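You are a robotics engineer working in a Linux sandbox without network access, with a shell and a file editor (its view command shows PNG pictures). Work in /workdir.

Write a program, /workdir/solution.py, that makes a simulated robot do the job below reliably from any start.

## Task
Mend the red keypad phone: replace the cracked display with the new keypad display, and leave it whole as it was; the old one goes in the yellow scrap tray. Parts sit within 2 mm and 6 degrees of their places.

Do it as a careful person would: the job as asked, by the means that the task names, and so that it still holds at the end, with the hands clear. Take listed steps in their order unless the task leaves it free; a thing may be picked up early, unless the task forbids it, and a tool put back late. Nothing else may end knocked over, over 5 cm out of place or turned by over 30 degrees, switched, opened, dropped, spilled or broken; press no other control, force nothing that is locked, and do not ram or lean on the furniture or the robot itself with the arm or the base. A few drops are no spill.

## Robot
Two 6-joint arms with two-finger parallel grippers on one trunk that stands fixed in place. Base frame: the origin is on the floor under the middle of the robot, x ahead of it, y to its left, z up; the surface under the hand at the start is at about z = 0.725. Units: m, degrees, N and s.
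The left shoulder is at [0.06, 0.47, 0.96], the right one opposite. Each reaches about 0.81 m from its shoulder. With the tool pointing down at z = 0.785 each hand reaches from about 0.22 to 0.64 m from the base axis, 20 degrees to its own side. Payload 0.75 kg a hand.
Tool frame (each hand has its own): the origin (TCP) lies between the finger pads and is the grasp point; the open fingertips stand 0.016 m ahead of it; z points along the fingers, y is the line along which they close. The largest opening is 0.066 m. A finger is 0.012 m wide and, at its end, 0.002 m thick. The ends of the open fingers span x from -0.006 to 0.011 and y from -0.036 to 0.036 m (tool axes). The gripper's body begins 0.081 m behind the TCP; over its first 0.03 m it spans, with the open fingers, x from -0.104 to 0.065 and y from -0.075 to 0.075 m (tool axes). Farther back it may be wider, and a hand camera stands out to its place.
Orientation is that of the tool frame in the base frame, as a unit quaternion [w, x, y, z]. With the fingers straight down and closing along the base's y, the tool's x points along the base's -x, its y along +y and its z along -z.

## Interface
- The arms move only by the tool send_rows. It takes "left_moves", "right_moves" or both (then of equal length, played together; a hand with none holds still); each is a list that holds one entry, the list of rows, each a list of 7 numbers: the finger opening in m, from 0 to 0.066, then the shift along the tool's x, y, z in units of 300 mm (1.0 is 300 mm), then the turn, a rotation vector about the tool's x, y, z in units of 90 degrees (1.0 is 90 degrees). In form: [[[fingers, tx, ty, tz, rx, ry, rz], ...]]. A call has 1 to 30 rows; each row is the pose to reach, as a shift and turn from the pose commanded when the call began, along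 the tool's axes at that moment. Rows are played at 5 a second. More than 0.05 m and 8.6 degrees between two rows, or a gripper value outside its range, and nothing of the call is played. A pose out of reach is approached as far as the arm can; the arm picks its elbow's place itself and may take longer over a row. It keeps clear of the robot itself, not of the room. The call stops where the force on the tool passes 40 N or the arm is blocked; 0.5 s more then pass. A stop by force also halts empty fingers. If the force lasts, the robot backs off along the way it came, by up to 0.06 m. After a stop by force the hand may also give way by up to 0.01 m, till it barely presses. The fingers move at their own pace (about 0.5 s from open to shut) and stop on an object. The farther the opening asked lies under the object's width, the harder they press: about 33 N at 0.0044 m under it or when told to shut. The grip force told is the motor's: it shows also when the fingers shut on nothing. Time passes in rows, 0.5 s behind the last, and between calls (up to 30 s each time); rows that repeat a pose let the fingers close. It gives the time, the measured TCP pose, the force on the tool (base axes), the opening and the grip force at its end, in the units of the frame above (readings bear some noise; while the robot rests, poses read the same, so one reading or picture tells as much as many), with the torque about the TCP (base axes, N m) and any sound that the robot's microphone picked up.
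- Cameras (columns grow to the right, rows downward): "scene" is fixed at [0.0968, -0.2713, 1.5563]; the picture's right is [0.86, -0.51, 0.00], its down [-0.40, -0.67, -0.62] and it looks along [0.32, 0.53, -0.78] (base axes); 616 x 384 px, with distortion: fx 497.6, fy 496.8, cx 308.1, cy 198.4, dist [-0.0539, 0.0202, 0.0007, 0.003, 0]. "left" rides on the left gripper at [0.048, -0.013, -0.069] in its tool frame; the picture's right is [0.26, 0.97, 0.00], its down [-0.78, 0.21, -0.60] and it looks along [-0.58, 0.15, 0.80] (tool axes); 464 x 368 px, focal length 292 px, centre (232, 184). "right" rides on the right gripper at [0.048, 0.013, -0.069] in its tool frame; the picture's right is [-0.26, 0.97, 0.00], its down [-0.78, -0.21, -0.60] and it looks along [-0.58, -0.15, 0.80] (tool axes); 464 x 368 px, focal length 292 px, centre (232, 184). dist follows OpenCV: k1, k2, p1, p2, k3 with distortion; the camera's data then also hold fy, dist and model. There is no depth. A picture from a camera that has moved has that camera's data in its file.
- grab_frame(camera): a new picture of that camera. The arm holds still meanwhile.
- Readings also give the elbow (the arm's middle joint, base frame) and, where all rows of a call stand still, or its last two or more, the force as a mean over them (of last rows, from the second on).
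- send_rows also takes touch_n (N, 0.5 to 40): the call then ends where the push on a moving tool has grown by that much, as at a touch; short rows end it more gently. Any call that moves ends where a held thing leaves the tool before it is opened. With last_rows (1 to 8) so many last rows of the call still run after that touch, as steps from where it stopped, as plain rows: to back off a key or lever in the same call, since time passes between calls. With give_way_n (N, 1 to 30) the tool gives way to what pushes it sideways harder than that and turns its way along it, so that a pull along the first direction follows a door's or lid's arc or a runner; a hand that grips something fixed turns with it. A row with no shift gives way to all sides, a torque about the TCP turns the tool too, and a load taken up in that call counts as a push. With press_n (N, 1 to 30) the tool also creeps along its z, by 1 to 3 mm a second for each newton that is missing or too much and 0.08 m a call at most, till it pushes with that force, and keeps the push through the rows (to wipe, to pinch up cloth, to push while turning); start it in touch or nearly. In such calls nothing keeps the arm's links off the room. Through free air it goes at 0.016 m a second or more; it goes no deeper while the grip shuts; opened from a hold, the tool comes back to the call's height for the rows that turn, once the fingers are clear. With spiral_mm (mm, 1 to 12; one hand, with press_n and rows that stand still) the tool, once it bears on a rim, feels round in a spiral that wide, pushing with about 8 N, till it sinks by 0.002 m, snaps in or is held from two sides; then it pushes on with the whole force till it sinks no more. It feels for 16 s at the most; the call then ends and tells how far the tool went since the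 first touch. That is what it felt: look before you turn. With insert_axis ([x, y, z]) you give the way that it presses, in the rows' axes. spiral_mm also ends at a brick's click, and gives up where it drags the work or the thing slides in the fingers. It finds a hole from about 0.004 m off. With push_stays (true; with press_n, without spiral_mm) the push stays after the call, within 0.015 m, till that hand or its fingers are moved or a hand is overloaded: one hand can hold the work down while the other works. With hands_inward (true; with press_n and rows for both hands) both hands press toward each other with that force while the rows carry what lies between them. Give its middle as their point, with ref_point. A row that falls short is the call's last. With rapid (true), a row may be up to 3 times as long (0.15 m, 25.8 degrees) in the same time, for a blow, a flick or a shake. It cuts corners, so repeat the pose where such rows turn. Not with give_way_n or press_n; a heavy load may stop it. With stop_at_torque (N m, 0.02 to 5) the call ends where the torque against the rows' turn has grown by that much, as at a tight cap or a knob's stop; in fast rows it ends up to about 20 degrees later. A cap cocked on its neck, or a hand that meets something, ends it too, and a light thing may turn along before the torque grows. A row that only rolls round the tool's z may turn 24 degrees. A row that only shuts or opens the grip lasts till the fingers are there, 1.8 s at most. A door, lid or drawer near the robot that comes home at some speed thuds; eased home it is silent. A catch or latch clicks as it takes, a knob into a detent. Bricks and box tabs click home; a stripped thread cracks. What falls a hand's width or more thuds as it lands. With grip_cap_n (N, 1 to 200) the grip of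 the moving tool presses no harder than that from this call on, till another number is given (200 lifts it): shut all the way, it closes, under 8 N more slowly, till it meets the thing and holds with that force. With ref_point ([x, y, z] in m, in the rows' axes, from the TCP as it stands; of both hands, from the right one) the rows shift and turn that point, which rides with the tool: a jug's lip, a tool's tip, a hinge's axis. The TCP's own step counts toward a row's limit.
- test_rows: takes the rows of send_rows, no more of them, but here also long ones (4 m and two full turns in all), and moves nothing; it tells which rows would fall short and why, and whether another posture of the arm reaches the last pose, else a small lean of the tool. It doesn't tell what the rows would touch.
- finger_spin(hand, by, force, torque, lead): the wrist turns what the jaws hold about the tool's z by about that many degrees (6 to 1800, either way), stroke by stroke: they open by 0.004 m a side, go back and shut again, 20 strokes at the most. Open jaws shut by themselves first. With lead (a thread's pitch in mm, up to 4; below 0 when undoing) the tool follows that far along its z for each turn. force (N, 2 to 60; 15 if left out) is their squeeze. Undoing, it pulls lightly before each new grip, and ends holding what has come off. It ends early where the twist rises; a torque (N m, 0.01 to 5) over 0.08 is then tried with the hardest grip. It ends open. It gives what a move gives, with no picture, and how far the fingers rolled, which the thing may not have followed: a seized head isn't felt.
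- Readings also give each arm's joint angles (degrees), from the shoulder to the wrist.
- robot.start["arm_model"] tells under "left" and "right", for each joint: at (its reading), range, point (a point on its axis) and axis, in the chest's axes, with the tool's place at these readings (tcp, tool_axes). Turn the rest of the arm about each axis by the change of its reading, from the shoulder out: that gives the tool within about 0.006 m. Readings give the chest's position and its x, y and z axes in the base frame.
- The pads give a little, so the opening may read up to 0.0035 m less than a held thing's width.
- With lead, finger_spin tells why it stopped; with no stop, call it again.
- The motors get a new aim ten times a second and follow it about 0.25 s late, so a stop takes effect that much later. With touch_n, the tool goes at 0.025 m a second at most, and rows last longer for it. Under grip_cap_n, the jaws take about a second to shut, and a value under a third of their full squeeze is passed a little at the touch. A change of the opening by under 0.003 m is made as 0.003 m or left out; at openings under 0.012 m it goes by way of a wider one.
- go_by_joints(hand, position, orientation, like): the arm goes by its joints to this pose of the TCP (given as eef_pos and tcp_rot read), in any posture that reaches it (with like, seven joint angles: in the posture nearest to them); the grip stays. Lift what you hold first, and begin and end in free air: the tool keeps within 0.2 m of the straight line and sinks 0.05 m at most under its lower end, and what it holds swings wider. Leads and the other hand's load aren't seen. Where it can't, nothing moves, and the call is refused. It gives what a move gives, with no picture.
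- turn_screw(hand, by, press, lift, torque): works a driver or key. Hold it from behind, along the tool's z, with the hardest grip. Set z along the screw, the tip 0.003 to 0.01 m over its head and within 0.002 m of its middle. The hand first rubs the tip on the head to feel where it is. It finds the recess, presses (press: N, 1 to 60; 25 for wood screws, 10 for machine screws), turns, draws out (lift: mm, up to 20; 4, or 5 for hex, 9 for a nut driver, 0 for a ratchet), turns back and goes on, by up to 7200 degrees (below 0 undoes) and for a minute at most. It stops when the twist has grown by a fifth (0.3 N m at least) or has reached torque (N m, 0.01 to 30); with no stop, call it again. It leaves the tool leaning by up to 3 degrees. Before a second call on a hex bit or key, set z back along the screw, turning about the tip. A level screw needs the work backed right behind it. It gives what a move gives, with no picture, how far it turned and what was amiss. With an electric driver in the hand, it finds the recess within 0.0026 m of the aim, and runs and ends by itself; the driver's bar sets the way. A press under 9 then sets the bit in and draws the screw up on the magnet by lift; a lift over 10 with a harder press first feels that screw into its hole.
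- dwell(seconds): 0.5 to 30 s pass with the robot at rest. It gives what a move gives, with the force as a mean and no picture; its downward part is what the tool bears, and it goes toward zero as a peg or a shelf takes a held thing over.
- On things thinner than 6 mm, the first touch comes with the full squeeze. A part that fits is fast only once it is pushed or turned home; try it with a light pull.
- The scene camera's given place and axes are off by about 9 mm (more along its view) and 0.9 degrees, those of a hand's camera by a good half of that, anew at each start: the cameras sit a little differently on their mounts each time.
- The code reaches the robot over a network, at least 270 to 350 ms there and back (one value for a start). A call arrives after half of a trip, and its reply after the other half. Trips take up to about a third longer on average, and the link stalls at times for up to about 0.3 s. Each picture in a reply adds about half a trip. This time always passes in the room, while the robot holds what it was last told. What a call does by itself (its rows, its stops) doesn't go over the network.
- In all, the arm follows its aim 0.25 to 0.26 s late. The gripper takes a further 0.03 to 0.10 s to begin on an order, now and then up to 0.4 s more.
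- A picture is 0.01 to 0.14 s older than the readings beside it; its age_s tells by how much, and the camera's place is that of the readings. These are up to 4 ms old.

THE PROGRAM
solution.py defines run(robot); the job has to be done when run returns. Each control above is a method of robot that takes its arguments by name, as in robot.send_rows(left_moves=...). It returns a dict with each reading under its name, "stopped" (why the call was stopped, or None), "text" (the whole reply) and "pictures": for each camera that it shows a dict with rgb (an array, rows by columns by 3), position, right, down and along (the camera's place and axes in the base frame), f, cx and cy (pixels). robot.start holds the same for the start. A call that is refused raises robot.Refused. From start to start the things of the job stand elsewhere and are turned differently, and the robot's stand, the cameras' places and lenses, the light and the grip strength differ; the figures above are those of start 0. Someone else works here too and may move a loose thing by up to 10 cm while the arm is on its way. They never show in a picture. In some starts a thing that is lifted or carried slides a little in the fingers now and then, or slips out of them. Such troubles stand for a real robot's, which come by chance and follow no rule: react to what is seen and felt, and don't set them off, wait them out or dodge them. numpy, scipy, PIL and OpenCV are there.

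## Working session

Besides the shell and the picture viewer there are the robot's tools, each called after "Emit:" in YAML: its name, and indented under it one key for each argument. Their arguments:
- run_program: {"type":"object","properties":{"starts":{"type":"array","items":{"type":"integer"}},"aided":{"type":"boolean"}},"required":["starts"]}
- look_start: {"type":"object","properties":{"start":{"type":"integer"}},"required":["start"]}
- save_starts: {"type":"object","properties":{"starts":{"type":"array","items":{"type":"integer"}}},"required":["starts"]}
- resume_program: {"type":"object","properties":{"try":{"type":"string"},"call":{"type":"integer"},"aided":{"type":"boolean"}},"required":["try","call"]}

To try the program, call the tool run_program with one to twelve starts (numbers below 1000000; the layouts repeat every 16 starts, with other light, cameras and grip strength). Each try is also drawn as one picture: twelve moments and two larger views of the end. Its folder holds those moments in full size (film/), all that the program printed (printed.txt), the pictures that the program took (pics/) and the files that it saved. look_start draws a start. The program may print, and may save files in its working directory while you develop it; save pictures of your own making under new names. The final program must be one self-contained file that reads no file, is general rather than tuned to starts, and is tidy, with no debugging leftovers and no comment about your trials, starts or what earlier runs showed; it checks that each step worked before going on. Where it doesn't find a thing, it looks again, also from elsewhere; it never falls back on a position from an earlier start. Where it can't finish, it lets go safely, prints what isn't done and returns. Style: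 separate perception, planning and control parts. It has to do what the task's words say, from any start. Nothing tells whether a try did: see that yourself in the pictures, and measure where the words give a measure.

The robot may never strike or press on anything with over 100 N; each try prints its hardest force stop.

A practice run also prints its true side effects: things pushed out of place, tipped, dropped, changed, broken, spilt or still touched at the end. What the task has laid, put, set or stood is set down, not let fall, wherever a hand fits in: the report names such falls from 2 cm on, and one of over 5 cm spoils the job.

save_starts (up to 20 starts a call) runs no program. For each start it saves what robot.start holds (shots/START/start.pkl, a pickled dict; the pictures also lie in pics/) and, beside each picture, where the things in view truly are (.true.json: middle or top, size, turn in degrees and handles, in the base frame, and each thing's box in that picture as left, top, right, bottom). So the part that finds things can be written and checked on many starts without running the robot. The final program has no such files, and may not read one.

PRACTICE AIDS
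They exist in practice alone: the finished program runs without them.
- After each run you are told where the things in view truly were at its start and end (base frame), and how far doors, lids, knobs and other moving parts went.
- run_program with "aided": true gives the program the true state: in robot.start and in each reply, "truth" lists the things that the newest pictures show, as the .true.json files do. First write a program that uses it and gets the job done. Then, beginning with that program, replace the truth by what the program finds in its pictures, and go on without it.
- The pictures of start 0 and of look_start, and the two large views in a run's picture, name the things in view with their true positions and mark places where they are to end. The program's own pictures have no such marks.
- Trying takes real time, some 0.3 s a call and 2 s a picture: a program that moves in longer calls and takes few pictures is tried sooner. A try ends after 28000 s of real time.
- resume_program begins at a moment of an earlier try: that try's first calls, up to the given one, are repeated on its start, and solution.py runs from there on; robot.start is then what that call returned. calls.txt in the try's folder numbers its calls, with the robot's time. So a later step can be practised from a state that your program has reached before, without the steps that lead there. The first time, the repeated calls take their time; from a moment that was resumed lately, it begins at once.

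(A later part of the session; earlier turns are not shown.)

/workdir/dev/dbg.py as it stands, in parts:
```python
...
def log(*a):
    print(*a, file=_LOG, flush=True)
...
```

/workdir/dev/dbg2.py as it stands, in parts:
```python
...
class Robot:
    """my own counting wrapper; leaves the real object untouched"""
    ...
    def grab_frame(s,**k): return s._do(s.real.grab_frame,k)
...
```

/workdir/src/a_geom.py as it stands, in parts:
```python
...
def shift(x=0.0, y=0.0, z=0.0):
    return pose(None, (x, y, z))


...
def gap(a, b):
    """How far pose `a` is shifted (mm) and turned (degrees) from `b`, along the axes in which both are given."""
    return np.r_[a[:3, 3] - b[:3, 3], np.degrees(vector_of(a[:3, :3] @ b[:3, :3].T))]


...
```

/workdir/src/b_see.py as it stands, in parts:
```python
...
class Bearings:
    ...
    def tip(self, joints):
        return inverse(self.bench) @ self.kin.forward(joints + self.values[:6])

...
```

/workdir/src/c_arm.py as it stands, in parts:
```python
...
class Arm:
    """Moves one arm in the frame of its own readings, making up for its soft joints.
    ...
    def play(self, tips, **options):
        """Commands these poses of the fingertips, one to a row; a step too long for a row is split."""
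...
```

```bash
cd /workdir && cat src/b_see.py src/b_parts.py
```

```text
# -------------------------------------------------------------- perception

BRIGHT = np.array([1.0, 1.0, 1.0]) / 3
RED = np.array([1.0, -0.5, -0.5])
GREEN = np.array([-0.5, 1.0, -0.5])
YELLOW = np.array([0.6, 0.2, -0.8])
BLUE_ON_GREEN = np.array([0.0, -1.0, 1.0])
STEEL = np.array([1.1, -0.425, -0.425])
STEEL_ON_BLUE = np.array([1.0, 0.0, -1.0])


class Edges:
    """Sample points of a thing's edges. Across each, toward the inside, the colour rises along `tint`."""

    def __init__(self, points, along, outward, tint):
        self.points = np.array(points, float)
        self.along, self.outward, self.tint = (
            np.array(np.broadcast_to(a, self.points.shape), float) for a in (along, outward, tint))

    def __add__(self, other):
        return Edges(*(np.vstack([a, b]) for a, b in zip(self.fields(), other.fields())))

    def fields(self):
        return self.points, self.along, self.outward, self.tint

    def where(self, keep):
        return Edges(*(a[keep] for a in self.fields()))

    def moved(self, m):
        r = m[:3, :3].T
        return Edges(apply(m, self.points), self.along @ r, self.outward @ r, self.tint)

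    def faces(self, eye):
        return ((eye - self.points) * self.outward).sum(1) > 0

    def silhouette(self, eye, bottom):
        """The outline of an upright prism with this top: walls that face the eye show their foot."""
        points = self.points.copy()
        points[self.faces(eye), 2] = bottom
        return Edges(points, self.along, self.outward, self.tint)

    def not_behind(self, eye, low, high):
        """The edges that a box from `low` to `high` leaves in sight."""
        a, b = ((np.array(corner) - self.points) / (eye - self.points + 1e-9) for corner in (low, high))
        return self.where(np.maximum(np.minimum(a, b).max(1), 0) > np.maximum(a, b).min(1))


def rectangle(x0, x1, half_width, z, tint, y=0.0, radius=1.5, spacing=1.3, sides=(0, 1, 2, 3)):
    """Edges of a level rectangle with round corners; its sides are numbered left, near, right, far."""
    corners = np.array([(x1 - radius, half_width - radius), (x0 + radius, half_width - radius),
                        (x0 + radius, radius - half_width), (x1 - radius, radius - half_width)]) + (0, y)
    points, angles = [], []
    for k in sides:
        side = corners[(k + 1) % 4] - corners[k]
        arc = int(radius * np.pi / 2 / spacing) if radius > 2 else 0
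        count = max(2, int(np.linalg.norm(side) / spacing))
        points += [corners[k]] * arc + [corners[k] + side * (i + 0.5) / count for i in range(count)]
        angles += [k + (i + 0.5) / arc for i in range(arc)] + [k + 1] * count
    angles = np.array(angles) * np.pi / 2
    outward = np.c_[np.cos(angles), np.sin(angles), np.zeros(len(angles))]
    return Edges(np.c_[points, np.full(len(points), z)] + radius * outward, np.cross((0, 0, 1), outward), outward, tint)


def block(x0, x1, half_width, z0, z1):
    return np.array([(x, y, z) for z in (z0, z1) for x in (x0, x1) for y in (-half_width, half_width)], float)


def finger_edges(opening):
    edges = None
    back = np.linspace(2, 34, 24)[:, None]
    for side in (-1, 1):
        y = side * (opening / 2 - 0.1)
        far, near = np.array([-0.357, side * 0.1, -1]), np.array([0.207, side * 0.427, -1])
        end = np.linspace(-3.4, 3.4, 10)[:, None] * (1, 0, 0) + (0, y, 0)
        finger = (Edges(end, (1, 0, 0), (0, 0, 1), -BRIGHT)
                  + Edges((-FINGER_HALF, y, 0) + back * far, far, (-1, 0, 0), -BRIGHT)
                  + Edges((FINGER_HALF, y + side * FINGER_THICK, 0) + back * near, near, (1, 0, 0), -BRIGHT))
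        edges = finger if edges is None else edges + finger
    return edges


def finger_corners(opening, side, length):
    """Corners of one finger from its end to `length` behind it."""
    return np.array([(x + slope * t, side * (opening / 2 + depth + flare * t), -t)
                     for t in (0, length) for x, slope in ((-FINGER_HALF, -0.36), (FINGER_HALF, 0.21))
                     for depth, flare in ((0, 0.1), (FINGER_THICK, 0.43))])


class Match:
    """A fitted pose (thing to camera), and how much of the thing's outline bears it out."""

    def __init__(self, found, seen, share, whole):
        self.pose, self.seen, self.share, self.whole = found, seen, share, whole

    def good(self):
        return self.seen >= 50 and self.share >= 0.6


class View:
    """One picture."""

    def __init__(self, picture):
        self.image = cv2.GaussianBlur(picture["rgb"].astype(np.float32), (0, 0), 0.7)
        self.focal = picture["f"]
        self.centre = np.array([picture["cx"], picture["cy"]]) - 0.5
        self.barrel = picture["dist"][0] if "dist" in picture else 0.0
        self.camera = pose(square_up(np.array([picture["right"], picture["down"], picture["along"]]).T),
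                           np.array(picture["position"]) * 1000)
        self.hidden = np.ones(self.image.shape[:2], np.uint8)
        self.hidden[3:-3, 3:-3] = 0

    def project(self, points):
        flat = points[..., :2] / np.maximum(points[..., 2:], 1.0)
        return flat * (1 + self.barrel * np.minimum((flat ** 2).sum(-1, keepdims=True), 1)) * self.focal + self.centre

    @staticmethod
    def sample(image, pixels, kind=cv2.INTER_LINEAR):
        grid = np.clip(pixels.reshape(len(pixels), -1, 2), -9, 9999).astype(np.float32)
        values = cv2.remap(image, grid, None, kind, borderMode=cv2.BORDER_REPLICATE)
        return values.reshape(pixels.shape[:-1] + image.shape[2:])

    def shadow_of(self, points, margin=3):
        mask = np.zeros_like(self.hidden)
        hull = cv2.convexHull(np.clip(self.project(points), -4000, 4000).round().astype(np.int32))
        cv2.fillConvexPoly(mask, hull, 1)
        return cv2.dilate(mask, np.ones((2 * margin + 1, 2 * margin + 1)))

    def hide_fingers(self, mount, opening):
        for side in (-1, 1):
            self.hidden |= self.shadow_of(apply(mount, finger_corners(opening, side, 55)))

    def normals(self, edges):
        """Pixels of edges given in the camera's frame, and their outward normals in the picture."""
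        pixels = self.project(edges.points)
        along = unit(self.project(edges.points + 0.1 * edges.along) - pixels)
        normals = along[:, ::-1] * (1, -1)
        outward = self.project(edges.points + 0.1 * edges.outward) - pixels
        return pixels, normals * np.where((normals * outward).sum(1) < 0, -1, 1)[:, None]

    def search(self, edges, reach, hidden, weakest=5.0):
        """For each edge point: where the picture's edge lies, if one is found within `reach` pixels."""
        pixels, normals = self.normals(edges)
        spots = np.arange(-reach - 1, reach + 1.01, 0.25)
        lines = pixels[:, None] + spots[:, None] * normals[:, None]
        profile = (self.sample(self.image, lines) * edges.tint[:, None]).sum(2)
        blocked = self.sample(hidden, lines[:, 4:-4], cv2.INTER_NEAREST) > 0
        spots, drop = spots[4:-4], np.where(blocked, 0, profile[:, :-8] - profile[:, 8:])
        best = (drop * (1 - 0.4 * (spots / reach) ** 2)).argmax(1)
        peak = drop[np.arange(len(drop)), best]
        weight = np.clip(drop - 0.7 * peak[:, None], 0, None) * (np.abs(spots - spots[best][:, None]) < 2)
        offset = (weight * spots).sum(1) / (weight.sum(1) + 1e-9)
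        middle = len(spots) // 2
        seen = ~blocked[:, max(middle - 6, 0):middle + 7].any(1)
        found = seen & (peak > weakest) & (best > 0) & (best < len(spots) - 1)
        return pixels + offset[:, None] * normals, normals, seen, found

    def fit(self, model, guess, sigma, reaches=(8, 5, 3, 3), hidden=None, start=None):
        """Fits the edges model(eye). `sigma` tells how far (mm, degrees, in the thing's axes) `guess` may be off."""
        hidden = self.hidden if hidden is None else self.hidden | hidden
        m = guess if start is None else start
        prior = np.diag(1 / np.array(sigma, float) ** 2)
        for reach in reaches:
            edges = model(inverse(m)[:3, 3])
            targets, normals, seen, found = self.search(edges.moved(m), reach, hidden)
            scale = max(0.45, reach / 6)
            for _ in range(5):
                points = apply(m, edges.points)
                miss = ((self.project(points) - targets) * normals).sum(1)
                depth = np.maximum(points[:, 2:], 1.0)
                slope = np.c_[normals, -(normals * points[:, :2] / depth).sum(1)] * self.focal / depth @ m[:3, :3]
                jac = np.c_[slope, np.radians(np.cross(edges.points, slope))]
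                weight = found / (1 + (miss / scale) ** 2) / (3 * scale) ** 2
                info = jac.T @ (jac * weight[:, None]) + prior
                m = m @ to_pose(-np.linalg.solve(info, jac.T @ (weight * miss) + prior @ to_six(inverse(guess) @ m)))
        good = int((found & (np.abs(miss) < 1.0)).sum())
        self.fits = getattr(self, "fits", []) + [(edges, m, seen, found, miss)]  #DEV
        self.spread = np.sqrt(np.diag(np.linalg.inv(info)))  #DEV
        return Match(m, good, good / max(seen.sum(), 1), good / len(seen))

    def scan(self, model, guess, spans, spacing, width=2.0):
        """The shift of `guess` (along the thing's axes) at which its edges stand out best, to about `width` pixels."""
        axes = [np.arange(-int(s / spacing), int(s / spacing) + 1) * spacing for s in spans]
        shifts = np.stack(np.meshgrid(*axes, indexing="ij"), -1).reshape(-1, 3)
        edges = model(inverse(guess)[:3, 3]).moved(guess)
        image = cv2.GaussianBlur(self.image, (0, 0), width * 0.7)
        step = width * self.normals(edges)[1]
        pixels = self.project(edges.points + (shifts @ guess[:3, :3].T)[:, None])
        drop = ((self.sample(image, pixels - step) - self.sample(image, pixels + step)) * edges.tint).sum(2)
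        scores = (np.tanh(drop / 25) * (self.sample(self.hidden, pixels, cv2.INTER_NEAREST) == 0)).mean(1)
        return guess @ shift(*shifts[scores.argmax()])

    def sweep(self, model, frame, span, cell, count=4):
        """Likely poses, with their scores, of a thing that lies turned any way within `span` of the origin of `frame`."""
        size, border = 2 * int(span / cell) + 1, int(100 / cell)
        axis = (np.arange(size + 2 * border) - size // 2 - border) * cell
        grid = np.stack(np.meshgrid(axis, axis, [0.0], indexing="ij"), -1)[:, :, 0]
        blurred = cv2.GaussianBlur(self.image, (0, 0), 0.5 * cell * self.focal / np.linalg.norm(frame[:3, 3]))
        blurred[self.hidden > 0] = np.nan

        @functools.lru_cache(None)
        def plan(z, tint):
            return self.sample(blurred, self.project(apply(frame, grid + (0, 0, z)))) @ np.float32(tint) / 20

        def beside(point, tint):
            i, j = np.round(point[:2] / cell).astype(int) + border
            return plan(2 * round(point[2] / 2), tuple(tint))[i:i + size, j:j + size]

        yaws = np.arange(0, 360, 6)
        scores = np.zeros((len(yaws), size, size), np.float32)
        for score, yaw in zip(scores, yaws):
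            edges = model(inverse(frame @ turn(z=yaw))[:3, 3]).moved(turn(z=yaw))
            edges = edges.where(np.linspace(0, len(edges.points) - 1, 70).astype(int))
            for point, out, tint in zip(edges.points, 1.2 * cell * edges.outward, edges.tint):
                drop = beside(point - out, tint) - beside(point + out, tint)
                score += np.where(np.isnan(drop), 0, np.clip(drop, -1, 1)) / 70
        likely = []
        for _ in range(count):
            k, i, j = np.unravel_index(scores.argmax(), scores.shape)
            likely.append((frame @ shift(axis[i + border], axis[j + border]) @ turn(z=yaws[k]), scores[k, i, j]))
            scores[np.arange(k - 5, k + 6) % len(yaws), max(i - 5, 0):i + 6, max(j - 5, 0):j + 6] = -1
        return likely

    def colours(self, points):
        """The colours at those of the points (camera frame) that are in sight."""
        pixels = self.project(points)
        return self.sample(self.image, pixels)[self.sample(self.hidden, pixels, cv2.INTER_NEAREST) == 0]


def find_mount(view, nominal, opening):
    """Pose of the fingertips in the camera's frame, from the fingers' own outline."""
    edges = finger_edges(opening)
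    start = view.scan(lambda eye: edges, nominal, (14, 12, 16), 1.5, 3.0)
    return view.fit(lambda eye: edges, nominal, (6, 6, 8, 0.4, 0.4, 0.4), (10, 6, 4, 3, 3), start=start)


class Bearings:
    """Where the fingertips truly are on the bench (origin: on the mat under the phone's middle).

    The joints read wrong by nearly constant angles. These and the bench's place are fitted
    to all sightings of the vice; what the last sighting leaves over is carried along.
    """

    def __init__(self, kin, bench):
        self.kin, self.first = kin, bench
        self.values = np.zeros(12)
        self.bench = bench
        self.sightings = []

    def add(self, joints, tip):
        self.sightings = [s for s in self.sightings if np.abs(s[0] - joints).max() > 3][-14:] + [(joints, tip)]
        loose = np.array([1.2, 1.0, 1.0, 1.0, 3.0, 3.0, 20, 20, 6, 0.4, 0.4, 4])

        def residuals(x):
            into = inverse(self.first @ to_pose(x[6:]))
            misses = [to_six(inverse(t) @ into @ self.kin.forward(q + x[:6])) / (0.8, 0.8, 0.8, 0.2, 0.2, 0.2)
                      for q, t in self.sightings]
            return np.r_[np.concatenate(misses), x / loose]

        self.values = least_squares(residuals, self.values, 3)
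        self.bench = self.kin.forward(joints + self.values[:6]) @ inverse(tip)

    def tip(self, joints):
        return inverse(self.bench) @ self.kin.forward(joints + self.values[:6])

    def joints_for(self, tip, near):
        return self.kin.joints_for(self.bench @ tip, near + self.values[:6]) - self.values[:6]


# The shapes of the things, in mm. Those of the phone's parts are given as they sit on the bench.

VICE = rectangle(-79.88, 79.88, 41.87, 11.45, BLUE_ON_GREEN, radius=6.3, spacing=2.0)
JAWS = rectangle(-68.4, 68.4, 17.0, 23.35, STEEL_ON_BLUE, radius=1.0)
BODY = rectangle(-55.55, 55.55, 23.85, 27.05, GREEN, radius=7.0, spacing=2.0)


def bench_edges(eye, closed=False):
    """The vice with the phone's body in it; a cover on the phone hides the body."""
    vice = VICE.silhouette(eye, 0.0).not_behind(eye, (-58, -26, 19), (58, 26, 36))
    jaws = JAWS.where((np.abs(JAWS.points[:, 0]) > 58) & ~JAWS.faces(eye))
    edges = (vice.not_behind(eye, (-70, -19, 12), (70, 19, 25))
             + jaws.not_behind(eye, (-56.5, -25, 19), (56.5, 25, 36 if closed else 29)))
    if closed:
        return edges
    body = BODY.where(np.abs(BODY.points[:, 1]) > 18).silhouette(eye, 20.0)
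    return edges + body.not_behind(eye, (-52, -21, 28), (50, 21, 34))


class Thing:
    """A loose thing: an upright outline with marks on top. Its own frame lies under its middle."""

    def __init__(self, name, middle, bottom, size, outline, marks):
        self.name, self.size = name, np.array(size, float)
        self.seat = shift(middle, 0.0, bottom)
        self.outline, self.marks = outline.moved(inverse(self.seat)), marks.moved(inverse(self.seat))
        self.corners = block(-size[0] / 2, size[0] / 2, size[1] / 2, 0.0, size[2])

    def edges(self, eye):
        return self.outline.silhouette(eye, 0.0) + self.marks


class Part(Thing):
    """A part of the phone.

    The fingers' lowest corner grips it `foot` above its underside. It goes into a pocket (`slide` 1)
    or over a step (-1) that is `depth` high. One that snaps home is pressed at `rails` to either side.
    """

    def __init__(self, *shape, foot, slide, depth, tilt, rails=None):
        super().__init__(*shape)
        self.foot, self.slide, self.depth, self.tilt, self.rails = foot, slide, depth, tilt, rails


def display(name):
    marks = (rectangle(4.6, 44.65, 15.87, 31.75, BRIGHT)
             + rectangle(-4.1, 0.5, 7.0, 28.8, -GREEN, radius=0.8, spacing=0.8, sides=(0, 1, 2)))
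    outline = rectangle(0.9, 47.1, 18.1, 31.6, -GREEN, spacing=2.0)
    return Part(name, 24.0, 26.9, (46, 36, 4.9), outline.where(off_tab(outline, 8)), marks,
                foot=2.3, slide=1, depth=1.45, tilt=3.0)


def bezel():
    marks = (rectangle(4.36, 44.9, 15.9, 32.2, -STEEL)
             + rectangle(-6.9, -2.0, 10.1, 29.6, STEEL, radius=0.8, spacing=0.8, sides=(0, 1, 2)))
    outline = rectangle(-1.75, 49.85, 20.8, 32.7, STEEL)
    return Part("bezel", 24.0, 29.0, (51.6, 41.6, 3.7), outline.where(off_tab(outline, 11)), marks,
                foot=1.0, slide=-1, depth=2.8, tilt=3.0, rails=18.4)


def keys():
    marks = (rectangle(-19.75, -9.17, 5.05, 36.0, RED, y=-10.7) + rectangle(-19.75, -9.17, 5.05, 35.9, GREEN, y=10.7)
             + rectangle(-46.3, -22.0, 15.7, 36.1, BRIGHT, sides=(0, 1, 2)))
    outline = rectangle(-50.6, -6.0, 19.0, 33.0, RED, sides=(0, 1, 2))
    return Part("keypad with the key board", -29.5, 26.9, (43, 38, 9.1), outline, marks,
                foot=2.1, slide=1, depth=1.45, tilt=3.0)


def cover():
    marks = (rectangle(3.7, 45.1, 16.4, 35.2, -RED, radius=2.0, spacing=1.8)
             + rectangle(-47.3, -7.6, 16.9, 35.2, -RED, radius=2.0, spacing=1.8))
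    outline = rectangle(-55.8, 55.8, 23.9, 35.2, RED, radius=7.2, spacing=1.8)
    return Part("cover", 0.0, 27.0, (111.8, 48, 8.2), outline, marks,
                foot=2.5, slide=-1, depth=1.35, tilt=2.0, rails=20.3)


def off_tab(outline, half_width):
    """Which points of an outline lie clear of a tab at its near end."""
    return (outline.outward[:, 0] > -0.5) | (np.abs(outline.points[:, 1]) > half_width)


COVER, KEYS, BEZEL = cover(), keys(), bezel()
OLD_DISPLAY, NEW_DISPLAY = display("cracked display"), display("new display")
TRAY_RIM = rectangle(-55, 55, 42.5, 22.0, YELLOW, radius=8.0)
TRAY = Thing("scrap tray", 0.0, 0.0, (110, 85, 22), TRAY_RIM, TRAY_RIM.where(slice(0)))


def phone_edges(eye):
    """The closed phone in its vice."""
    cover_edges = COVER.edges(eye - COVER.seat[:3, 3]).moved(COVER.seat)
    return bench_edges(eye, closed=True) + cover_edges + KEYS.marks.moved(KEYS.seat)
```

```bash
cd /workdir && cat src/b_plan.py; cat dev/dbg.py dev/dbg2.py dev/build.sh dev/final.sh dev/res.sh dev/last.sh dev/sum.sh dev/m0.py
```

```text
# ---------------------------------------------------------------- planning

class Trouble(Exception):
    """A step did not work out."""


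MAT = np.array([(-108.0, -228.0), (108.0, 228.0)])
FIXTURES = [np.array([(-80, -42), (80, 42)]), np.array([(-18, -112), (18, -78)])] + [
    np.array([(x - 15, y - 13), (x + 15, y + 13)]) for x in (-50, 50) for y in (100, 185)]
TRAY_INSIDE, TRAY_FLOOR = np.array([52.0, 39.5]), 4.0
GRIPPER_HEEL = np.array([(-107.4, y, -97.0) for y in (-75, 75)])
STAND_FRONT, STAND_TOP = 210.0, 836.0
WORKING_POSTURE = np.array([45.0, 20.0, 80.0, -20.0, 50.0, -130.0])
LEANS = range(-12, 37, 3)


def hand_pose(lean, yaw=0.0):
    """Fingers down and leaning ahead, with the camera on the far side."""
    return turn(z=yaw) @ turn(y=-lean) @ turn(x=180)


def level(m):
    return pose(None, m[:3, 3]) @ turn(z=heading(m))


def in_phone(where):
    return bool(abs(where[0, 3]) < 60 and abs(where[1, 3]) < 30 and where[2, 3] > 20)


def in_tray(where, tray):
    return (np.abs((inverse(tray) @ where)[:2, 3]) < TRAY_INSIDE - 12).all()


def corner_heights(part, where):
    """How far the corners of a part stand above its place in the phone: the near two, then the far two."""
    return apply(inverse(part.seat) @ where, part.corners[:4])[:, 2]


def height_over_seat(part, where, flush=0.0):
    """How far a part's highest corner stands above `flush`; infinite unless the part is lined up with its place."""
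    off = np.abs(to_six(inverse(part.seat) @ where))
    return (corner_heights(part, where) - flush).max() if off[:2].max() < 1.5 and off[5] < 4 else np.inf


def box_round(points, margin=0.0):
    return np.array([points[:, :2].min(0) - margin, points[:, :2].max(0) + margin])


def overlap(a, b):
    return (a[0] < b[1]).all() and (b[0] < a[1]).all()


def room_for(thing, where):
    """Boxes on the mat that a thing needs: for itself with its tab, and for the fingers that grip it."""
    length, width = thing.size[:2] / 2
    return (box_round(apply(where, block(-length - 3, length + 3, width + 3, 0, 0))),
            box_round(apply(where, block(-18, 12, width + 12, 0, 0))))


def stand_clearance(tip):
    heel = apply(tip, GRIPPER_HEEL)
    return np.maximum(heel[:, 0] - STAND_FRONT, heel[:, 2] - STAND_TOP).min()


class Grip:
    """How a hand holds a part: `tip` is the pose of the fingertips in the part's frame."""

    def __init__(self, hand, part, lean, yaw):
        self.hand, self.lean = hand, lean
        self.tip = shift(z=part.foot + FINGER_HALF * abs(np.sin(np.radians(lean)))) @ hand_pose(lean, yaw)

    def on(self, where):
        """The pose of the fingertips on a part that lies at `where`."""
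        return (level(where) if slant(where) < 2.5 else where) @ self.tip


class Planner:
    """Chooses hands, grips and places. All poses are in the bench's frame."""

    def __init__(self, hands, places):
        self.hands, self.places = hands, places
        self.note = ()  #DEV

    @staticmethod
    def strain(hand, tip):
        """A cost that grows as a pose nears the end of the arm's reach or the robot's own stand."""
        tip = hand.bearings.bench @ tip
        spare, clear = hand.arm.kin.spare_reach(tip), stand_clearance(tip)
        if spare < 8 or clear < 0 or tip[0, 0] < 0:
            return np.inf
        return max(0, 55 - spare) ** 2 / 80 + max(0, 20 - clear) ** 2 / 40

    @staticmethod
    def reaches(hand, tip):
        kin = hand.arm.kin
        joints = hand.bearings.joints_for(tip, WORKING_POSTURE)
        arrives = np.abs(to_six(inverse(tip) @ hand.bearings.tip(joints))).max() < 0.1
        within = (joints > kin.range[:, 0] + 4).all() and (joints < kin.range[:, 1] - 4).all()
        return arrives and within and stand_clearance(kin.forward(joints)) > 4

    def cheapest(self, options):
        """Of options (cost, hand, fingertip poses, result), the result of the cheapest that can be done."""
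        ranked = [(cost + (0 if hand.at_work else 6) + max(self.strain(hand, tip) for tip in tips), hand, tips, result)
                  for cost, hand, tips, result in options]
        for cost, hand, tips, result in sorted(ranked, key=lambda option: option[0])[:60]:
            if cost < np.inf and all(self.reaches(hand, tip) for tip in tips):
                self.note = ('cost %.1f' % cost, hand.name, 'spare', [int(hand.arm.kin.spare_reach(hand.bearings.bench @ t)) for t in tips], 'clear', [int(stand_clearance(hand.bearings.bench @ t)) for t in tips])  #DEV
                return result
        return None

    def grips(self, part, where):
        """The grips, with their costs, in which a part can be taken from where it is."""
        for hand, lean, yaw in itertools.product(self.hands, LEANS, (0, 180)):
            grip = Grip(hand, part, lean, yaw)
            if self.strain(hand, where @ grip.tip) < np.inf:
                yield (lean - 10) ** 2 / 40, grip

    def free_spots(self, part):
        """Free places on the mat, with their costs."""
        rooms = [room_for(thing, where) for thing, where in self.places.items()
                 if thing is not part and not in_phone(where)]
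        solid = FIXTURES + [body for body, _ in rooms]
        crowding = part.size[0] / 9
        for x, y in itertools.product(range(-80, 81, 10), range(-207, 208, 5)):
            body, fingers = room_for(part, shift(x, y))
            if ((body[0] >= MAT[0]).all() and (body[1] <= MAT[1]).all()
                    and not any(overlap(body, box) or overlap(fingers, box) for box in solid)
                    and not any(overlap(body, box) for _, box in rooms)):
                yield np.hypot(x, y) / 25 + (crowding if y < 0 else 0), shift(x, y)

    @staticmethod
    def at_seat(part, tip):
        return [part.seat @ tip, part.seat @ turn(y=part.tilt) @ tip]

    def parking(self, part, where):
        """A grip, and a spot on the mat from which the part can later be taken where it has to go."""
        onward = self.scrapping if part is OLD_DISPLAY else self.fitting
        back = in_phone(where) and part is not OLD_DISPLAY
        grips, spots = list(self.grips(part, where)), list(self.free_spots(part))
        while True:
            plan = self.cheapest(
                (cost + far, grip.hand, [where @ grip.tip, spot @ grip.tip] + back * self.at_seat(part, grip.tip), (grip, spot))
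                for cost, grip in grips for far, spot in spots)
            note = self.note  #DEV
            if plan is None or onward(part, plan[1]):
                self.note = note  #DEV
                return plan
            spots = [(far, spot) for far, spot in spots if np.linalg.norm((spot - plan[1])[:2, 3]) > 30]

    def fitting(self, part, where):
        """A grip in which a part can be both taken and fitted."""
        return self.cheapest((cost, grip.hand, [where @ grip.tip] + self.at_seat(part, grip.tip), grip)
                             for cost, grip in self.grips(part, where))

    def tray_poses(self, part, tip):
        """Poses, with their costs, in which a part held so stands on the tray's floor with the fingers clear of its rim."""
        tray = self.places[TRAY]
        fingers = np.vstack([apply(tip, finger_corners(part.size[1] + 6, side, 20)) for side in (-1, 1)])
        for yaw, pitch in itertools.product(range(-180, 180, 12), (0, 8, 16)):
            turned = turn(z=yaw) @ turn(y=-pitch * np.sign(tip[0, 0]))
            low, high = box_round(apply(turned, np.vstack([part.corners, fingers])))
            margin = (TRAY_INSIDE - (high - low) / 2).min()
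            lift = TRAY_FLOOR - apply(turned, part.corners)[:, 2].min()
            yield pitch / 2 + max(0, 8 - margin), tray @ shift(*(-(low + high) / 2), lift) @ turned

    def scrapping(self, part, where):
        """A grip in which a part can be both taken and laid in the tray."""
        return self.cheapest((cost + more, grip.hand, [where @ grip.tip, place @ grip.tip], grip)
                             for cost, grip in self.grips(part, where) for more, place in self.tray_poses(part, grip.tip))

    def place_in_tray(self, part, hand):
        tip = inverse(hand.grasp)
        return self.cheapest((cost, hand, [place @ tip], place) for cost, place in self.tray_poses(part, tip))

    def viewpoint(self, hand, point, distance):
        """A pose from which the hand's camera sees a point ahead of the fingers."""
        ahead, back = -heading(hand.bearings.bench), shift(0.47 * distance - 5, 0, -distance)
        poses = (((lean - 20) ** 2 / 60 + abs(yaw) / 8, shift(*point) @ hand_pose(lean, ahead + yaw) @ back)
                 for lean in range(5, 61, 5) for yaw in range(-60, 61, 15))
        return self.cheapest((cost, hand, [tip], tip) for cost, tip in poses)

import pickle, time, os
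np.set_printoptions(precision=2, suppress=True, linewidth=170)
_LOG = open('log.txt','a')
def log(*a):
    print(*a, file=_LOG, flush=True)
def truth(r, name):
    for t in r.get('truth',[]):
        if t['name']==name: return t
def extra(r):
    return [l for l in r['text'].split('\n') if not l.startswith(('stops so far','left_','right_','left joints','right joints','chest','time_s'))]
def overlay(view, fits=None, s=2):
    im=cv2.resize(view.rgb[:,:,::-1],None,fx=s,fy=s,interpolation=cv2.INTER_CUBIC)
    for edges,m,seen,found,miss in fits or view.fits[-1:]:
        for p,a,b,c in zip(view.project(apply(m,edges.points)),seen,found,miss):
            col=(255,0,0) if not a else (0,0,255) if not b else (0,255,255) if abs(c)>.9 else (255,0,255)
            cv2.circle(im,tuple(np.round((p*s+(s-1)/2)*8).astype(int).tolist()),8,col,-1,shift=3)
    return im
import io, types
class _P(pickle.Pickler):
    def persistent_id(s,o):
        if type(o).__name__=='Robot': return 'ROBOT'
        for k in ('COVER','KEYS','BEZEL','OLD_DISPLAY','NEW_DISPLAY','TRAY'):
            if o is globals().get(k): return 'G:'+k
        if isinstance(o,(type,types.FunctionType)) and globals().get(o.__name__) is o and o.__module__ not in ('builtins',) and not o.__module__.startswith(('numpy','scipy')): return 'G:'+o.__name__
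def freeze(o,path):
    with open(path,'wb') as f: _P(f).dump(o)
def thaw(path,robot=None):
    class U(pickle.Unpickler):
        def persistent_load(s,i): return robot if i=='ROBOT' else globals()[i[2:]]
    return U(open(path,'rb')).load()

DEV=True; _N=[0]
def dev_picture(hand):
    r=hand.robot.grab_frame(camera=hand.name); _N[0]+=1; p=r['pictures'][hand.name]; v=View(p); v.name='v%03d'%_N[0]; v.rgb=p['rgb']; v.fits=[]
    v.d=dict(pictures={hand.name:p},truth=r.get('truth',[]),mount=hand.mount,opening=hand.arm.opening,tip=hand.tip(),grasp=hand.grasp,held=hand.held and hand.held.name,time=r.get('time_s'))
    v.hand=hand
    return v
def dev_save(v):
    v.d['tip']=v.hand.tip(); pickle.dump(v.d,open(v.name+'.pkl','wb')); cv2.imwrite(v.name+'.jpg',overlay(v,v.fits or None) if v.fits else v.rgb[:,:,::-1])
import threading
_BEAT=[time.time(),time.time()]
def _watch():
    while True:
        time.sleep(2)
        if time.time()-_BEAT[0]>150 or time.time()-_BEAT[1]>1900: log('WATCHDOG'); os._exit(3)
threading.Thread(target=_watch,daemon=True).start()
class Robot:
    """my own counting wrapper; leaves the real object untouched"""
    def __init__(s,real): s.real=real; s.calls=0; s.start=real.start; s.Refused=real.Refused
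    def _do(s,f,k):
        s.calls+=1; r=f(**k); _BEAT[0]=time.time(); return r
    def send_rows(s,**k): return s._do(s.real.send_rows,k)
    def grab_frame(s,**k): return s._do(s.real.grab_frame,k)
    def go_by_joints(s,**k): return s._do(s.real.go_by_joints,k)
_STEP=[0]; RESUME=None
def dev_step(J):
    step,thing,_=J.to_do[0]; k=_STEP[0]; _STEP[0]+=1
    freeze((J,_N[0],k,J.robot.calls),'s%d.state'%k)
    log('STEP',k,step.__name__,thing.name,'call',J.robot.calls,'t',max(h.arm.reply['time_s'] for h in J.hands))
def dev_truth(J):
    h=J.worker()
    if h:
        for t in h.arm.reply.get('truth',[]):
            if any(w in t['name'] for w in ('display','cover','key','tray','vice')): log('      truth',t['name'],t['centre'],t['yaw'],t['tilt'])
def dev_resume(robot):
    if RESUME:
        J,_N[0],_STEP[0],robot.calls=thaw(RESUME,robot); return J
#!/bin/sh
cd /workdir; cat src/a_geom.py src/b_see.py src/b_parts.py src/b_plan.py src/c_arm.py src/c_hand.py src/d_job.py dev/dbg.py dev/dbg2.py $1 > solution.py; python3 -m py_compile solution.py
#!/bin/sh
# builds the stripped program into $1 (default solution.py)
cd /workdir; out=${1:-solution.py}
cat src/a_geom.py src/b_see.py src/b_parts.py src/b_plan.py src/c_arm.py src/c_hand.py src/d_job.py | grep -v '#DEV' | sed 's/#FINAL //' > $out
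python3 -m py_compile $out; python3 -m pyflakes $out 2>/dev/null; wc -l $out
#!/bin/sh
# dev/res.sh RUN K : build a program that resumes at step K of RUN
cd /workdir
echo "RESUME='/workdir/runs/$1/s$2.state'" > tmp/m_res.py
dev/build.sh tmp/m_res.py; grep "^STEP $2 " runs/$1/log.txt
#!/bin/sh
cd /workdir; date; d=$(ls -d runs/* | tail -1); echo $d; cat $d/log.txt | cut -c1-${1:-170}
#!/bin/sh
# brief account of the last N runs
cd /workdir; date
for d in $(ls -d runs/* | tail -${1:-1}); do echo "== $d"; grep -E "^(STEP|USE|PARK|PICK|TROUBLE|END|WATCH|Trace|  File|[A-Za-z]*Error)|released|pressed|TEXT" $d/log.txt | grep -v "heard: \(pop\|snap\)'\]" | cut -c1-150; done
```

```bash
cd /workdir && ls runs | tail -12 && head -150 runs/036_start13/log.txt | cut -c1-200
```

```text
033_start13
033_start3
033_start9
034_start0
034_start13
034_start2
034_start9
035_start9
036_start10
036_start13
036_start2
036_start9
STEP 0 survey scrap tray call 0 t 0.0
   scene 0.87 [410. -24. 727.   0.   0.   0.]
USE right
        travel [-0.26  0.96  0.51  0.23 -0.15  0.04]
   mount [-3.4  -1.58  1.07  0.13 -0.05 -0.05] 0.96 111 [0.14 0.09 0.26 0.27 0.26 0.21]
   bench [  4.59 -10.44  -0.98   1.11   2.62  -1.74] 1.00 636 [33, 73, 96, 108, 143, 326, 326, 635, 635, 635]
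        travel [ 1.99 -1.64 -0.7   0.36  0.   -0.24]
   spot v003 scrap tray [(array([ -94., -126.,   -1.,   -1.,   -2.,   91.]), '1.00 1.00'), (array([ -94., -126.,   -1.,    2.,   -1.,  -89.]), '1.00 1.00'), (array([ -94., -141.,   -1.,    2.,   -1., 
STEP 1 survey new display call 7 t 10.7
        travel [ 1.31 -0.27 -0.41  0.43 -0.    0.  ]
   spot v004 new display [(array([ -3., -95.,   9.,   1.,   0.,  -0.]), '0.72 0.72')]
        travel [ 0.28  0.64 -1.8  -0.38 -0.07  0.1 ]
   spot v005 new display []
        travel [-0.35 -0.42 -1.81 -0.55  0.19 -0.23]
   spot v006 new display [(array([ -0., -97.,   5.,  -1.,  -0.,   0.]), '0.98 0.64'), (array([   1.,  -97.,    5.,   -0.,   -1., -180.]), '0.78 0.57')]
STEP 2 take_off cover call 13 t 21.2
USE left
        travel [ 1.31  0.14 -0.25  0.09 -0.11  0.22]
   mount [ 6.9  -2.92 -4.19 -0.27  0.33  0.62] 0.96 105 [0.12 0.07 0.21 0.25 0.28 0.16]
   bench [ 0.03  2.14  4.6   1.81 -3.9  -2.63] 0.99 612 [128, 148, 171, 251, 298, 300, 300, 605, 605, 605]
PARK cover left 27 [  0. 143.] cost 18.7 left spare [36, 161, 36, 33] clear [60, 54, 60, 61]
        travel [-0.12  1.1   1.46  0.36  0.17  0.09]
    v009 cover off [-0.28  0.2   0.2  -0.62 -0.49  0.13] 1.00 250 / 1.00 141 dpred [ 0.47  1.92 -1.3 ]
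        settle [-1.75 -1.91  0.47  0.03 -0.14 -0.37]
        settle [-2.5  -2.    0.96 -0.02  0.   -0.15]
        settle [-0.29 -3.35  0.94 -0.26  0.01 -0.21]
        settle [-0.91 -1.69 -1.05 -0.05 -0.   -0.03]
    v010 cover off [-0.18  0.1   0.2  -0.71 -0.37  0.11] 0.99 238 / 1.00 130 dpred [ 0.5  -0.03  0.08]
        settle [ 0.84 -1.18 -1.82  0.07 -0.14  0.08]
        settle [-2.72  1.18  1.12  0.2   0.1   0.13]
        settle [-0.34 -0.64  5.31 -0.16 -0.    0.02]
        settle [-1.45 -0.11  0.93  0.02 -0.04 -0.15]
        settle [-0.55  0.59  2.42 -0.06 -0.04  0.18]
        settle [ 0.13  0.87 -2.23 -0.22  0.08 -0.16]
        settle [ 1.25  0.79 -0.48 -0.02 -0.05 -0.03]
        settle [-1.7  -2.46  3.3  -0.13  0.11 -0.1 ]
    v011 cover off [-0.34  0.2   0.06 -0.6  -0.24  0.12] 1.00 225 / 1.00 122 dpred [ 0.79 -1.59  0.02]
TROUBLE the fingers do not get round the cover
      truth new keypad display [0.417, -0.125, 0.738] -90.0 0
      truth grey keypad [0.392, -0.03, 0.763] -90.0 0
      truth keypad phone body [0.42, -0.03, 0.753] -90.0 0
      truth steel display bezel [0.441, -0.03, 0.76] -90.0 0
      truth red front cover [0.42, -0.03, 0.76] -90.0 0
      truth cracked display [0.441, -0.03, 0.758] -90.0 0
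      truth phone vice [0.42, -0.03, 0.742] -90.0 0
      truth yellow scrap tray [0.331, -0.156, 0.74] -179.0 0
STEP 3 take_off cover call 34 t 57.2
        rise [-0.81  1.55 -5.54  0.46  0.34 -0.06]
        rise [ 0.84  1.36 -1.37  0.25 -0.09  0.34]
        travel [ 1.84 -1.75 -1.69 -0.44 -0.02  0.07]
   spot v012 cover [(array([ -1.,  -1.,  27.,  -3.,   1., 180.]), '0.60 0.60'), (array([ 1., -1., 27., -1., -0.,  0.]), '0.97 0.97'), (array([ 1., -1., 27., -1., -0.,  0.]), '0.98 0.98'), (array([  1.
PARK cover left 27 [  0. 143.] cost 17.3 left spare [40, 162, 39, 36] clear [62, 61, 61, 62]
        travel [ 2.06  0.21  0.99  0.17  0.08 -0.04]
    v013 cover off [-0.36  0.28  0.01 -0.8  -0.3   0.1 ] 0.99 256 / 1.00 142 dpred [-0.87  1.59 -0.69]
        settle [ 0.46 -0.98  1.1  -0.38  0.05 -0.22]
    v014 cover off [-0.37  0.32  0.13 -0.76 -0.34  0.11] 1.00 245 / 1.00 133 dpred [ 0.38 -0.13  0.61]
        settle [-1.23  1.08 -0.58  0.24  0.05 -0.02]
        settle [-2.27  0.1  -0.23 -0.2   0.04 -0.1 ]
        settle [ 0.95  0.57  1.12  0.03 -0.09 -0.19]
        settle [ 0.77  1.39 -1.37  0.15 -0.21 -0.14]
        settle [ 0.54 -0.98  4.52 -0.41  0.05  0.16]
        settle [ 2.67 -1.19  1.87 -0.03 -0.19 -0.01]
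        settle [-0.83 -1.77  1.37  0.12  0.06 -0.09]
        settle [-0.89 -3.23 -0.98 -0.33  0.05 -0.17]
    v015 cover off [-0.4   0.26  0.02 -0.65 -0.2   0.1 ] 1.00 223 / 1.00 88 dpred [ 0.17 -0.23  0.25]
        settle [-2.    0.56 -2.39  0.22 -0.01 -0.08]
        settle [-1.5   0.58 -2.36  0.02  0.09 -0.23]
        settle [-0.87  0.67  1.1   0.08 -0.03 -0.01]
        settle [-0.9   1.07 -0.28 -0.06  0.1   0.09]
    v016 cover off [-0.26  0.23  0.06 -0.53 -0.14  0.12] 1.00 228 / 1.00 100 dpred [ 0.04  0.17 -0.08]
        before [ -0.99   1.24   4.32   0.57 -26.7   -0.07]
        rise [ -1.38   1.85 -12.92   0.29   0.73   0.17]
        rise [ -1.65   2.21 -12.91   0.27   0.62   0.29]
        rise [ -2.27   3.17 -12.72   0.52   0.62   0.23]
        rise [ -2.38   3.39 -12.72   0.5    0.62   0.35]
        rise [ -2.74   4.12 -12.84   0.72   0.74   0.39]
TROUBLE the left hand does not come up
      truth new keypad display [0.417, -0.125, 0.738] -90.0 0
      truth grey keypad [0.39, -0.026, 0.763] -90.0 0
      truth keypad phone body [0.417, -0.026, 0.753] -90.0 0
      truth steel display bezel [0.439, -0.026, 0.76] -90.0 0
      truth red front cover [0.417, -0.026, 0.76] -90.0 0
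      truth cracked display [0.439, -0.026, 0.758] -90.0 0
      truth phone vice [0.417, -0.026, 0.742] -90.0 0
      truth yellow scrap tray [0.331, -0.156, 0.74] -179.0 0
STEP 4 take_off cover call 63 t 108.2
        rise [ -2.22   3.57 -17.51   0.47   0.73   0.46]
        rise [ -2.59   4.6  -17.13   0.85   0.85   0.3 ]
        rise [ -3.22   5.47 -16.94   1.08   0.86   0.35]
        rise [ -3.12   5.36 -17.05   1.08   0.86   0.34]
        rise [ -2.55   4.97 -17.39   0.65   0.48   0.28]
TROUBLE the left hand does not come up
      truth new keypad display [0.417, -0.125, 0.738] -90.0 0
      truth grey keypad [0.387, -0.021, 0.763] -89.0 0
      truth keypad phone body [0.415, -0.021, 0.753] -89.0 0
      truth steel display bezel [0.436, -0.021, 0.76] -89.0 0
      truth red front cover [0.414, -0.021, 0.76] -89.0 1
      truth cracked display [0.436, -0.021, 0.758] -89.0 0
      truth phone vice [0.415, -0.021, 0.742] -89.0 0
      truth yellow scrap tray [0.331, -0.156, 0.74] -179.0 0
STEP 5 take_off cover call 68 t 117.4
        rise [ -0.82   1.24 -18.16   0.17   0.25   0.27]
        rise [ -1.67   2.78 -17.94   0.29   0.36   0.31]
        rise [ -2.68   4.23 -17.85   0.64   0.59   0.27]
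        rise [ -2.78   4.43 -17.75   0.64   0.59   0.27]
        rise [ -2.94   4.23 -17.74   0.69   0.48   0.05]
TROUBLE the left hand does not come up
      truth new keypad display [0.417, -0.125, 0.738] -90.0 0
      truth grey keypad [0.384, -0.017, 0.763] -89.0 1
      truth keypad phone body [0.412, -0.017, 0.754] -89.0 1
      truth steel display bezel [0.433, -0.016, 0.76] -89.0 1
      truth red front cover [0.411, -0.016, 0.76] -89.0 1
      truth cracked display [0.433, -0.016, 0.758] -89.0 1
      truth phone vice [0.412, -0.017, 0.742] -89.0 1
      truth yellow scrap tray [0.331, -0.156, 0.74] -179.0 0
STEP 6 take_off cover call 73 t 126.8
        rise [ -0.75   2.37 -18.69   0.11   0.1    0.05]
        rise [ -0.99   3.45 -18.5    0.32   0.11   0.21]
        rise [ -1.86   4.2  -18.51   0.52   0.22   0.36]
        rise [ -2.65   4.56 -18.21   0.65   0.48   0.27]
        rise [ -2.64   4.85 -18.39   0.53   0.47   0.26]
TROUBLE the left hand does not come up
      truth new keypad display [0.417, -0.125, 0.738] -90.0 0
      truth grey keypad [0.381, -0.012, 0.763] -89.0 0
      truth keypad phone body [0.409, -0.012, 0.753] -89.0 0
      truth steel display bezel [0.43, -0.012, 0.76] -89.0 0
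      truth red front cover [0.409, -0.012, 0.76] -89.0 0
      truth cracked display [0.43, -0.012, 0.758] -89.0 0
      truth phone vice [0.409, -0.012, 0.742] -89.0 0
      truth yellow scrap tray [0.331, -0.156, 0.74] -179.0 0
STEP 7 take_off cover call 78 t 136.4
        rise [ -0.61   1.24 -19.17   0.16   0.    -0.19]
        rise [ -1.84   3.04 -18.86   0.39   0.    -0.13]
        rise [ -2.8    5.17 -18.79   0.91   0.24   0.2 ]
        rise [ -2.47   3.92 -18.46   0.45   0.33   0.12]
        rise [ -2.7    4.47 -18.37   0.52   0.33   0.37]
TROUBLE the left hand does not come up
      truth new keypad display [0.417, -0.125, 0.738] -90.0 0
      truth grey keypad [0.379, -0.008, 0.763] -89.0 0
      truth keypad phone body [0.406, -0.007, 0.753] -89.0 0
      truth steel display bezel [0.428, -0.007, 0.76] -89.0 0
      truth red front cover [0.406, -0.007, 0.76] -89.0 0
      truth cracked display [0.428, -0.007, 0.758] -89.0 0
      truth phone vice [0.406, -0.007, 0.742] -89.0 0
      truth yellow scrap tray [0.331, -0.156, 0.74] -179.0 0
        rise [ -0.32   0.65 -19.42   0.12   0.     0.03]
        rise [ -0.88   1.38 -19.2    0.17  -0.11  -0.18]
        rise [ -1.36   2.35 -19.12   0.48   0.01  -0.01]
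        rise [ -1.95   3.25 -19.41   0.43   0.25   0.23]
        rise [ -2.1    3.74 -19.31   0.56   0.37   0.14]
```

```bash
cd /workdir && ls runs/036_start13 | head -40; sed -n 55,70p runs/036_start13/calls.txt | cut -c1-260; grep -n -B3 -A4 "heard: pop" runs/036_start9/log.txt | cut -c1-170 | head -40
```

```text
calls.txt
film
film.png
log.txt
pics
printed.txt
s0.state
s1.state
s2.state
s3.state
s4.state
s5.state
s6.state
s7.state
solution.py
v001.jpg
v001.pkl
v002.jpg
v002.pkl
v003.jpg
v003.pkl
v004.jpg
v004.pkl
v005.jpg
v005.pkl
v006.jpg
v006.pkl
v007.jpg
v007.pkl
v008.jpg
v008.pkl
v009.jpg
v009.pkl
v010.jpg
v010.pkl
v011.jpg
v011.pkl
v012.jpg
v012.pkl
v013.jpg
55 92.7 s send_rows
56 93.0 s grab_frame
57 95.4 s send_rows
58 96.9 s send_rows
59 99.2 s send_rows
60 101.4 s send_rows
61 103.7 s send_rows
62 105.9 s send_rows
63 108.2 s send_rows
64 110.0 s send_rows
65 111.9 s send_rows
66 113.8 s send_rows
67 115.6 s send_rows
68 117.4 s send_rows
69 119.4 s send_rows
70 121.2 s send_rows
32-        settle [ 0.21 -0.59 -0.38  0.08 -0.06 -0.13]
33-    v010 cover off [ 0.   -0.04  0.19 -0.56 -0.11  0.06] 0.99 269 / 1.00 128 dpred [ 0.22 -0.19  0.04]
34-        before [  0.42  -0.84   4.78   0.56 -33.    -0.43]
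35:      TEXT ['heard: pop']
36-        rise [ 0.67  0.52 -3.87  0.08  0.02  0.18]
37-        rise [-0.56  1.21 -3.46  0.3   0.35  0.25]
38-        rise [ 0.66 -0.4  -1.67  0.01  0.02  0.04]
39-    v011 cover off [ 1.66 -1.43 11.24 -0.47 -0.71 -0.05] 0.90 226 / 1.00 80 dpred [ 0.54 -1.16 -0.28]
--
88-        settle [-0.92 -1.01 -0.27 -0.01  0.08 -0.08]
89-    v023 bezel off [-0.01  0.03  0.25 -0.45 -0.45  0.08] 0.94 231 / 1.00 222 dpred [-0.06  0.38  0.11]
90-        before [ -1.01  -0.67   2.88   0.49 -23.48  -0.12]
91:      TEXT ['heard: pop']
92-        rise [ 0.42 -0.07  0.53 -0.02  0.08 -0.05]
93-    v024 bezel off [ 0.75 -0.2  14.59  0.22  0.01 -0.02] 0.89 192 / 1.00 218 dpred [ 0.44 -0.52  0.84]
94-        grasp [ -0.85   0.     3.35  -0.09 -23.99   0.  ] op 40.9 F [-2.  -1.4 -1.2]
95-        travel [ 2.12  0.55 -1.58 -0.11 -0.15 -0.25]
```

```bash
cd /workdir && cat > dev/e40.py <<'EOF'
def run(robot):
    robot=Robot(robot)
    a=Arm(robot,'left'); a.fingers=0
    t0=a.tip.copy()
    log('start',a.force,a.opening)
    for k in range(12):
        a.play([shift(z=2.5)@a.command]*3)
        log(k,2.5*(k+1),gap(a.tip,t0),a.force,a.reply['left_moment'],a.opening)
        if a.tip[2,3]-t0[2,3]>6: break
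    r=robot.grab_frame(camera='scene')
    for t in r.get('truth',[]): log(t['name'],t['centre'],t['yaw'],t['tilt'])
EOF
dev/build.sh dev/e40.py
```

```text
(no output)
```

Emit:
resume_program:
  try: "036_start13"
  call: 58
  aided: true

```text
start 13: the program crashed; ended at 115 s after 13 calls; force stops 0; side effects: kp front is still touched; picture: runs/037_start13/film.png
truly, at the start (base frame, m): new keypad display middle [0.417, -0.125, 0.738], turned -90.0 degrees; grey keypad middle [0.392, -0.03, 0.763], turned -90.0 degrees; keypad phone body middle [0.42, -0.03, 0.753], turned -90.0 degrees; red front cover middle [0.42, -0.03, 0.76], turned -90.0 degrees; cracked display middle [0.441, -0.03, 0.758], turned -90.0 degrees; scrap top [0.331, -0.156, 0.733], turned -179.0 degrees; phone vice middle [0.42, -0.03, 0.742], turned -90.0 degrees; green repair mat middle [0.42, -0.03, 0.73], turned -90.0 degrees; charger switch middle [0.575, -0.35, 0.747], turned to -12.0 degrees (shut -12.0, open 12.0); battery charger middle [0.62, -0.32, 0.737], turned -90.0 degrees; yellow scrap tray middle [0.331, -0.156, 0.74], turned -179.0 degrees; red screwdriver middle [0.62, -0.187, 0.732], turned -86.0 degrees; spare battery middle [0.6, 0.065, 0.727], turned -84.0 degrees; spare battery middle [0.612, -0.02, 0.727], turned -93.0 degrees; spare battery middle [0.624, -0.105, 0.727], turned -88.0 degrees; battery charger cord middle [0.779, -0.312, 0.734]
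truly, at the end (base frame, m): new keypad display middle [0.417, -0.125, 0.738], turned -90.0 degrees; grey keypad middle [0.387, -0.022, 0.763], turned -90.0 degrees; keypad phone body middle [0.415, -0.022, 0.754], turned -90.0 degrees; red front cover middle [0.414, -0.022, 0.76], turned -90.0 degrees; phone vice middle [0.415, -0.022, 0.743], turned -90.0 degrees; green repair mat middle [0.42, -0.03, 0.73], turned -90.0 degrees; yellow scrap tray middle [0.331, -0.156, 0.74], turned -179.0 degrees; spare battery middle [0.612, -0.02, 0.727], turned -93.0 degrees; spare battery middle [0.6, 0.065, 0.727], turned -84.0 degrees; spare battery middle [0.624, -0.105, 0.727], turned -88.0 degrees; yellow cleaning sponge middle [0.715, 0.015, 0.733]; charger switch middle [0.575, -0.35, 0.747], turned to -12.0 degrees (shut -12.0, open 12.0); battery charger middle [0.62, -0.32, 0.737], turned -90.0 degrees; keypad leaflet middle [0.847, 0.06, 0.858], turned -91.0 degrees
truly, parts that move: charger switch turns from -12 (shut) to 12 (open) degrees: -12 at the start, -12 to -12 on the way, -12 at the end; stand rest turns from -15 (shut) to 30 (open) degrees: 0 at the start, 0 to 0 on the way, 0 at the end
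Traceback (most recent call last):
  File "solution.py", line 1484, in run
    for t in r.get('truth',[]): log(t['name'],t['centre'],t['yaw'],t['tilt'])
                                                          ~^^^^^^^
KeyError: 'yaw'
```

```bash
cd /workdir && dev/last.sh
```

```text
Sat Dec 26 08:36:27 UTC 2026
runs/037_start13
start [ 1.5 -2.9  0.3] 47.300000000000004
0 2.5 [ 0.02  0.06  0.02 -0.08 -0.11 -0.14] [ 2.9 -8.3 -0.7] [-0.03, 0.22, 0.08] 47.300000000000004
1 5.0 [-0.08  0.06  0.02 -0.08 -0.11 -0.14] [ 2.5 -4.  -2.9] [-0.17, 0.02, -0.04] 47.300000000000004
2 7.5 [-0.08  0.26  0.02 -0.08 -0.11 -0.14] [ 5.  -9.4 -4.8] [-0.14, 0.0, 0.01] 47.300000000000004
3 10.0 [-0.18  0.46  0.12 -0.08 -0.11 -0.14] [  6.5 -12.3  -6.6] [-0.13, 0.01, 0.03] 47.300000000000004
4 12.5 [-0.28  0.7   0.22 -0.   -0.11 -0.  ] [  7.8 -12.4  -7.9] [-0.27, -0.13, -0.02] 47.300000000000004
5 15.0 [-0.83  1.54  0.17  0.25  0.14 -0.05] [ 4.4 -8.5 -7.3] [-0.5, -0.15, -0.08] 47.300000000000004
6 17.5 [-1.45  2.39  0.05  0.34  0.24  0.09] [ 5.5 -8.6 -8.7] [-0.46, -0.12, 0.01] 47.300000000000004
7 20.0 [-1.93  3.16  0.08  0.53  0.6   0.27] [ 5.  -7.9 -9.4] [-0.53, -0.13, 0.01] 47.300000000000004
8 22.5 [-2.65  4.55 -0.04  0.87  0.7   0.36] [  3.9  -6.4 -10.2] [-0.56, -0.08, 0.11] 47.300000000000004
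9 25.0 [-3.2   5.5   0.22  1.12  0.95  0.31] [  4.3  -6.6 -10.7] [-0.43, -0.08, 0.02] 47.300000000000004
10 27.5 [-3.97  7.46  0.56  1.82  1.27  0.39] [  2.   -3.8 -11.4] [-0.34, -0.13, 0.07] 47.300000000000004
11 30.0 [-4.25  7.79  0.89  1.94  1.63  0.42] [  3.2  -5.  -11.7] [-0.28, -0.06, 0.0] 47.300000000000004
new keypad display [0.417, -0.125, 0.738] -90.0 0
grey keypad [0.387, -0.022, 0.763] -90.0 1
keypad phone body [0.415, -0.022, 0.754] -90.0 1
red front cover [0.414, -0.022, 0.76] -90.0 1
phone vice [0.415, -0.022, 0.743] -90.0 1
green repair mat [0.42, -0.03, 0.73] -90.0 0
yellow scrap tray [0.331, -0.156, 0.74] -179.0 0
spare battery [0.612, -0.02, 0.727] -93.0 0
spare battery [0.6, 0.065, 0.727] -84.0 0
spare battery [0.624, -0.105, 0.727] -88.0 0
red screwdriver [0.62, -0.187, 0.732] -86.0 22
```

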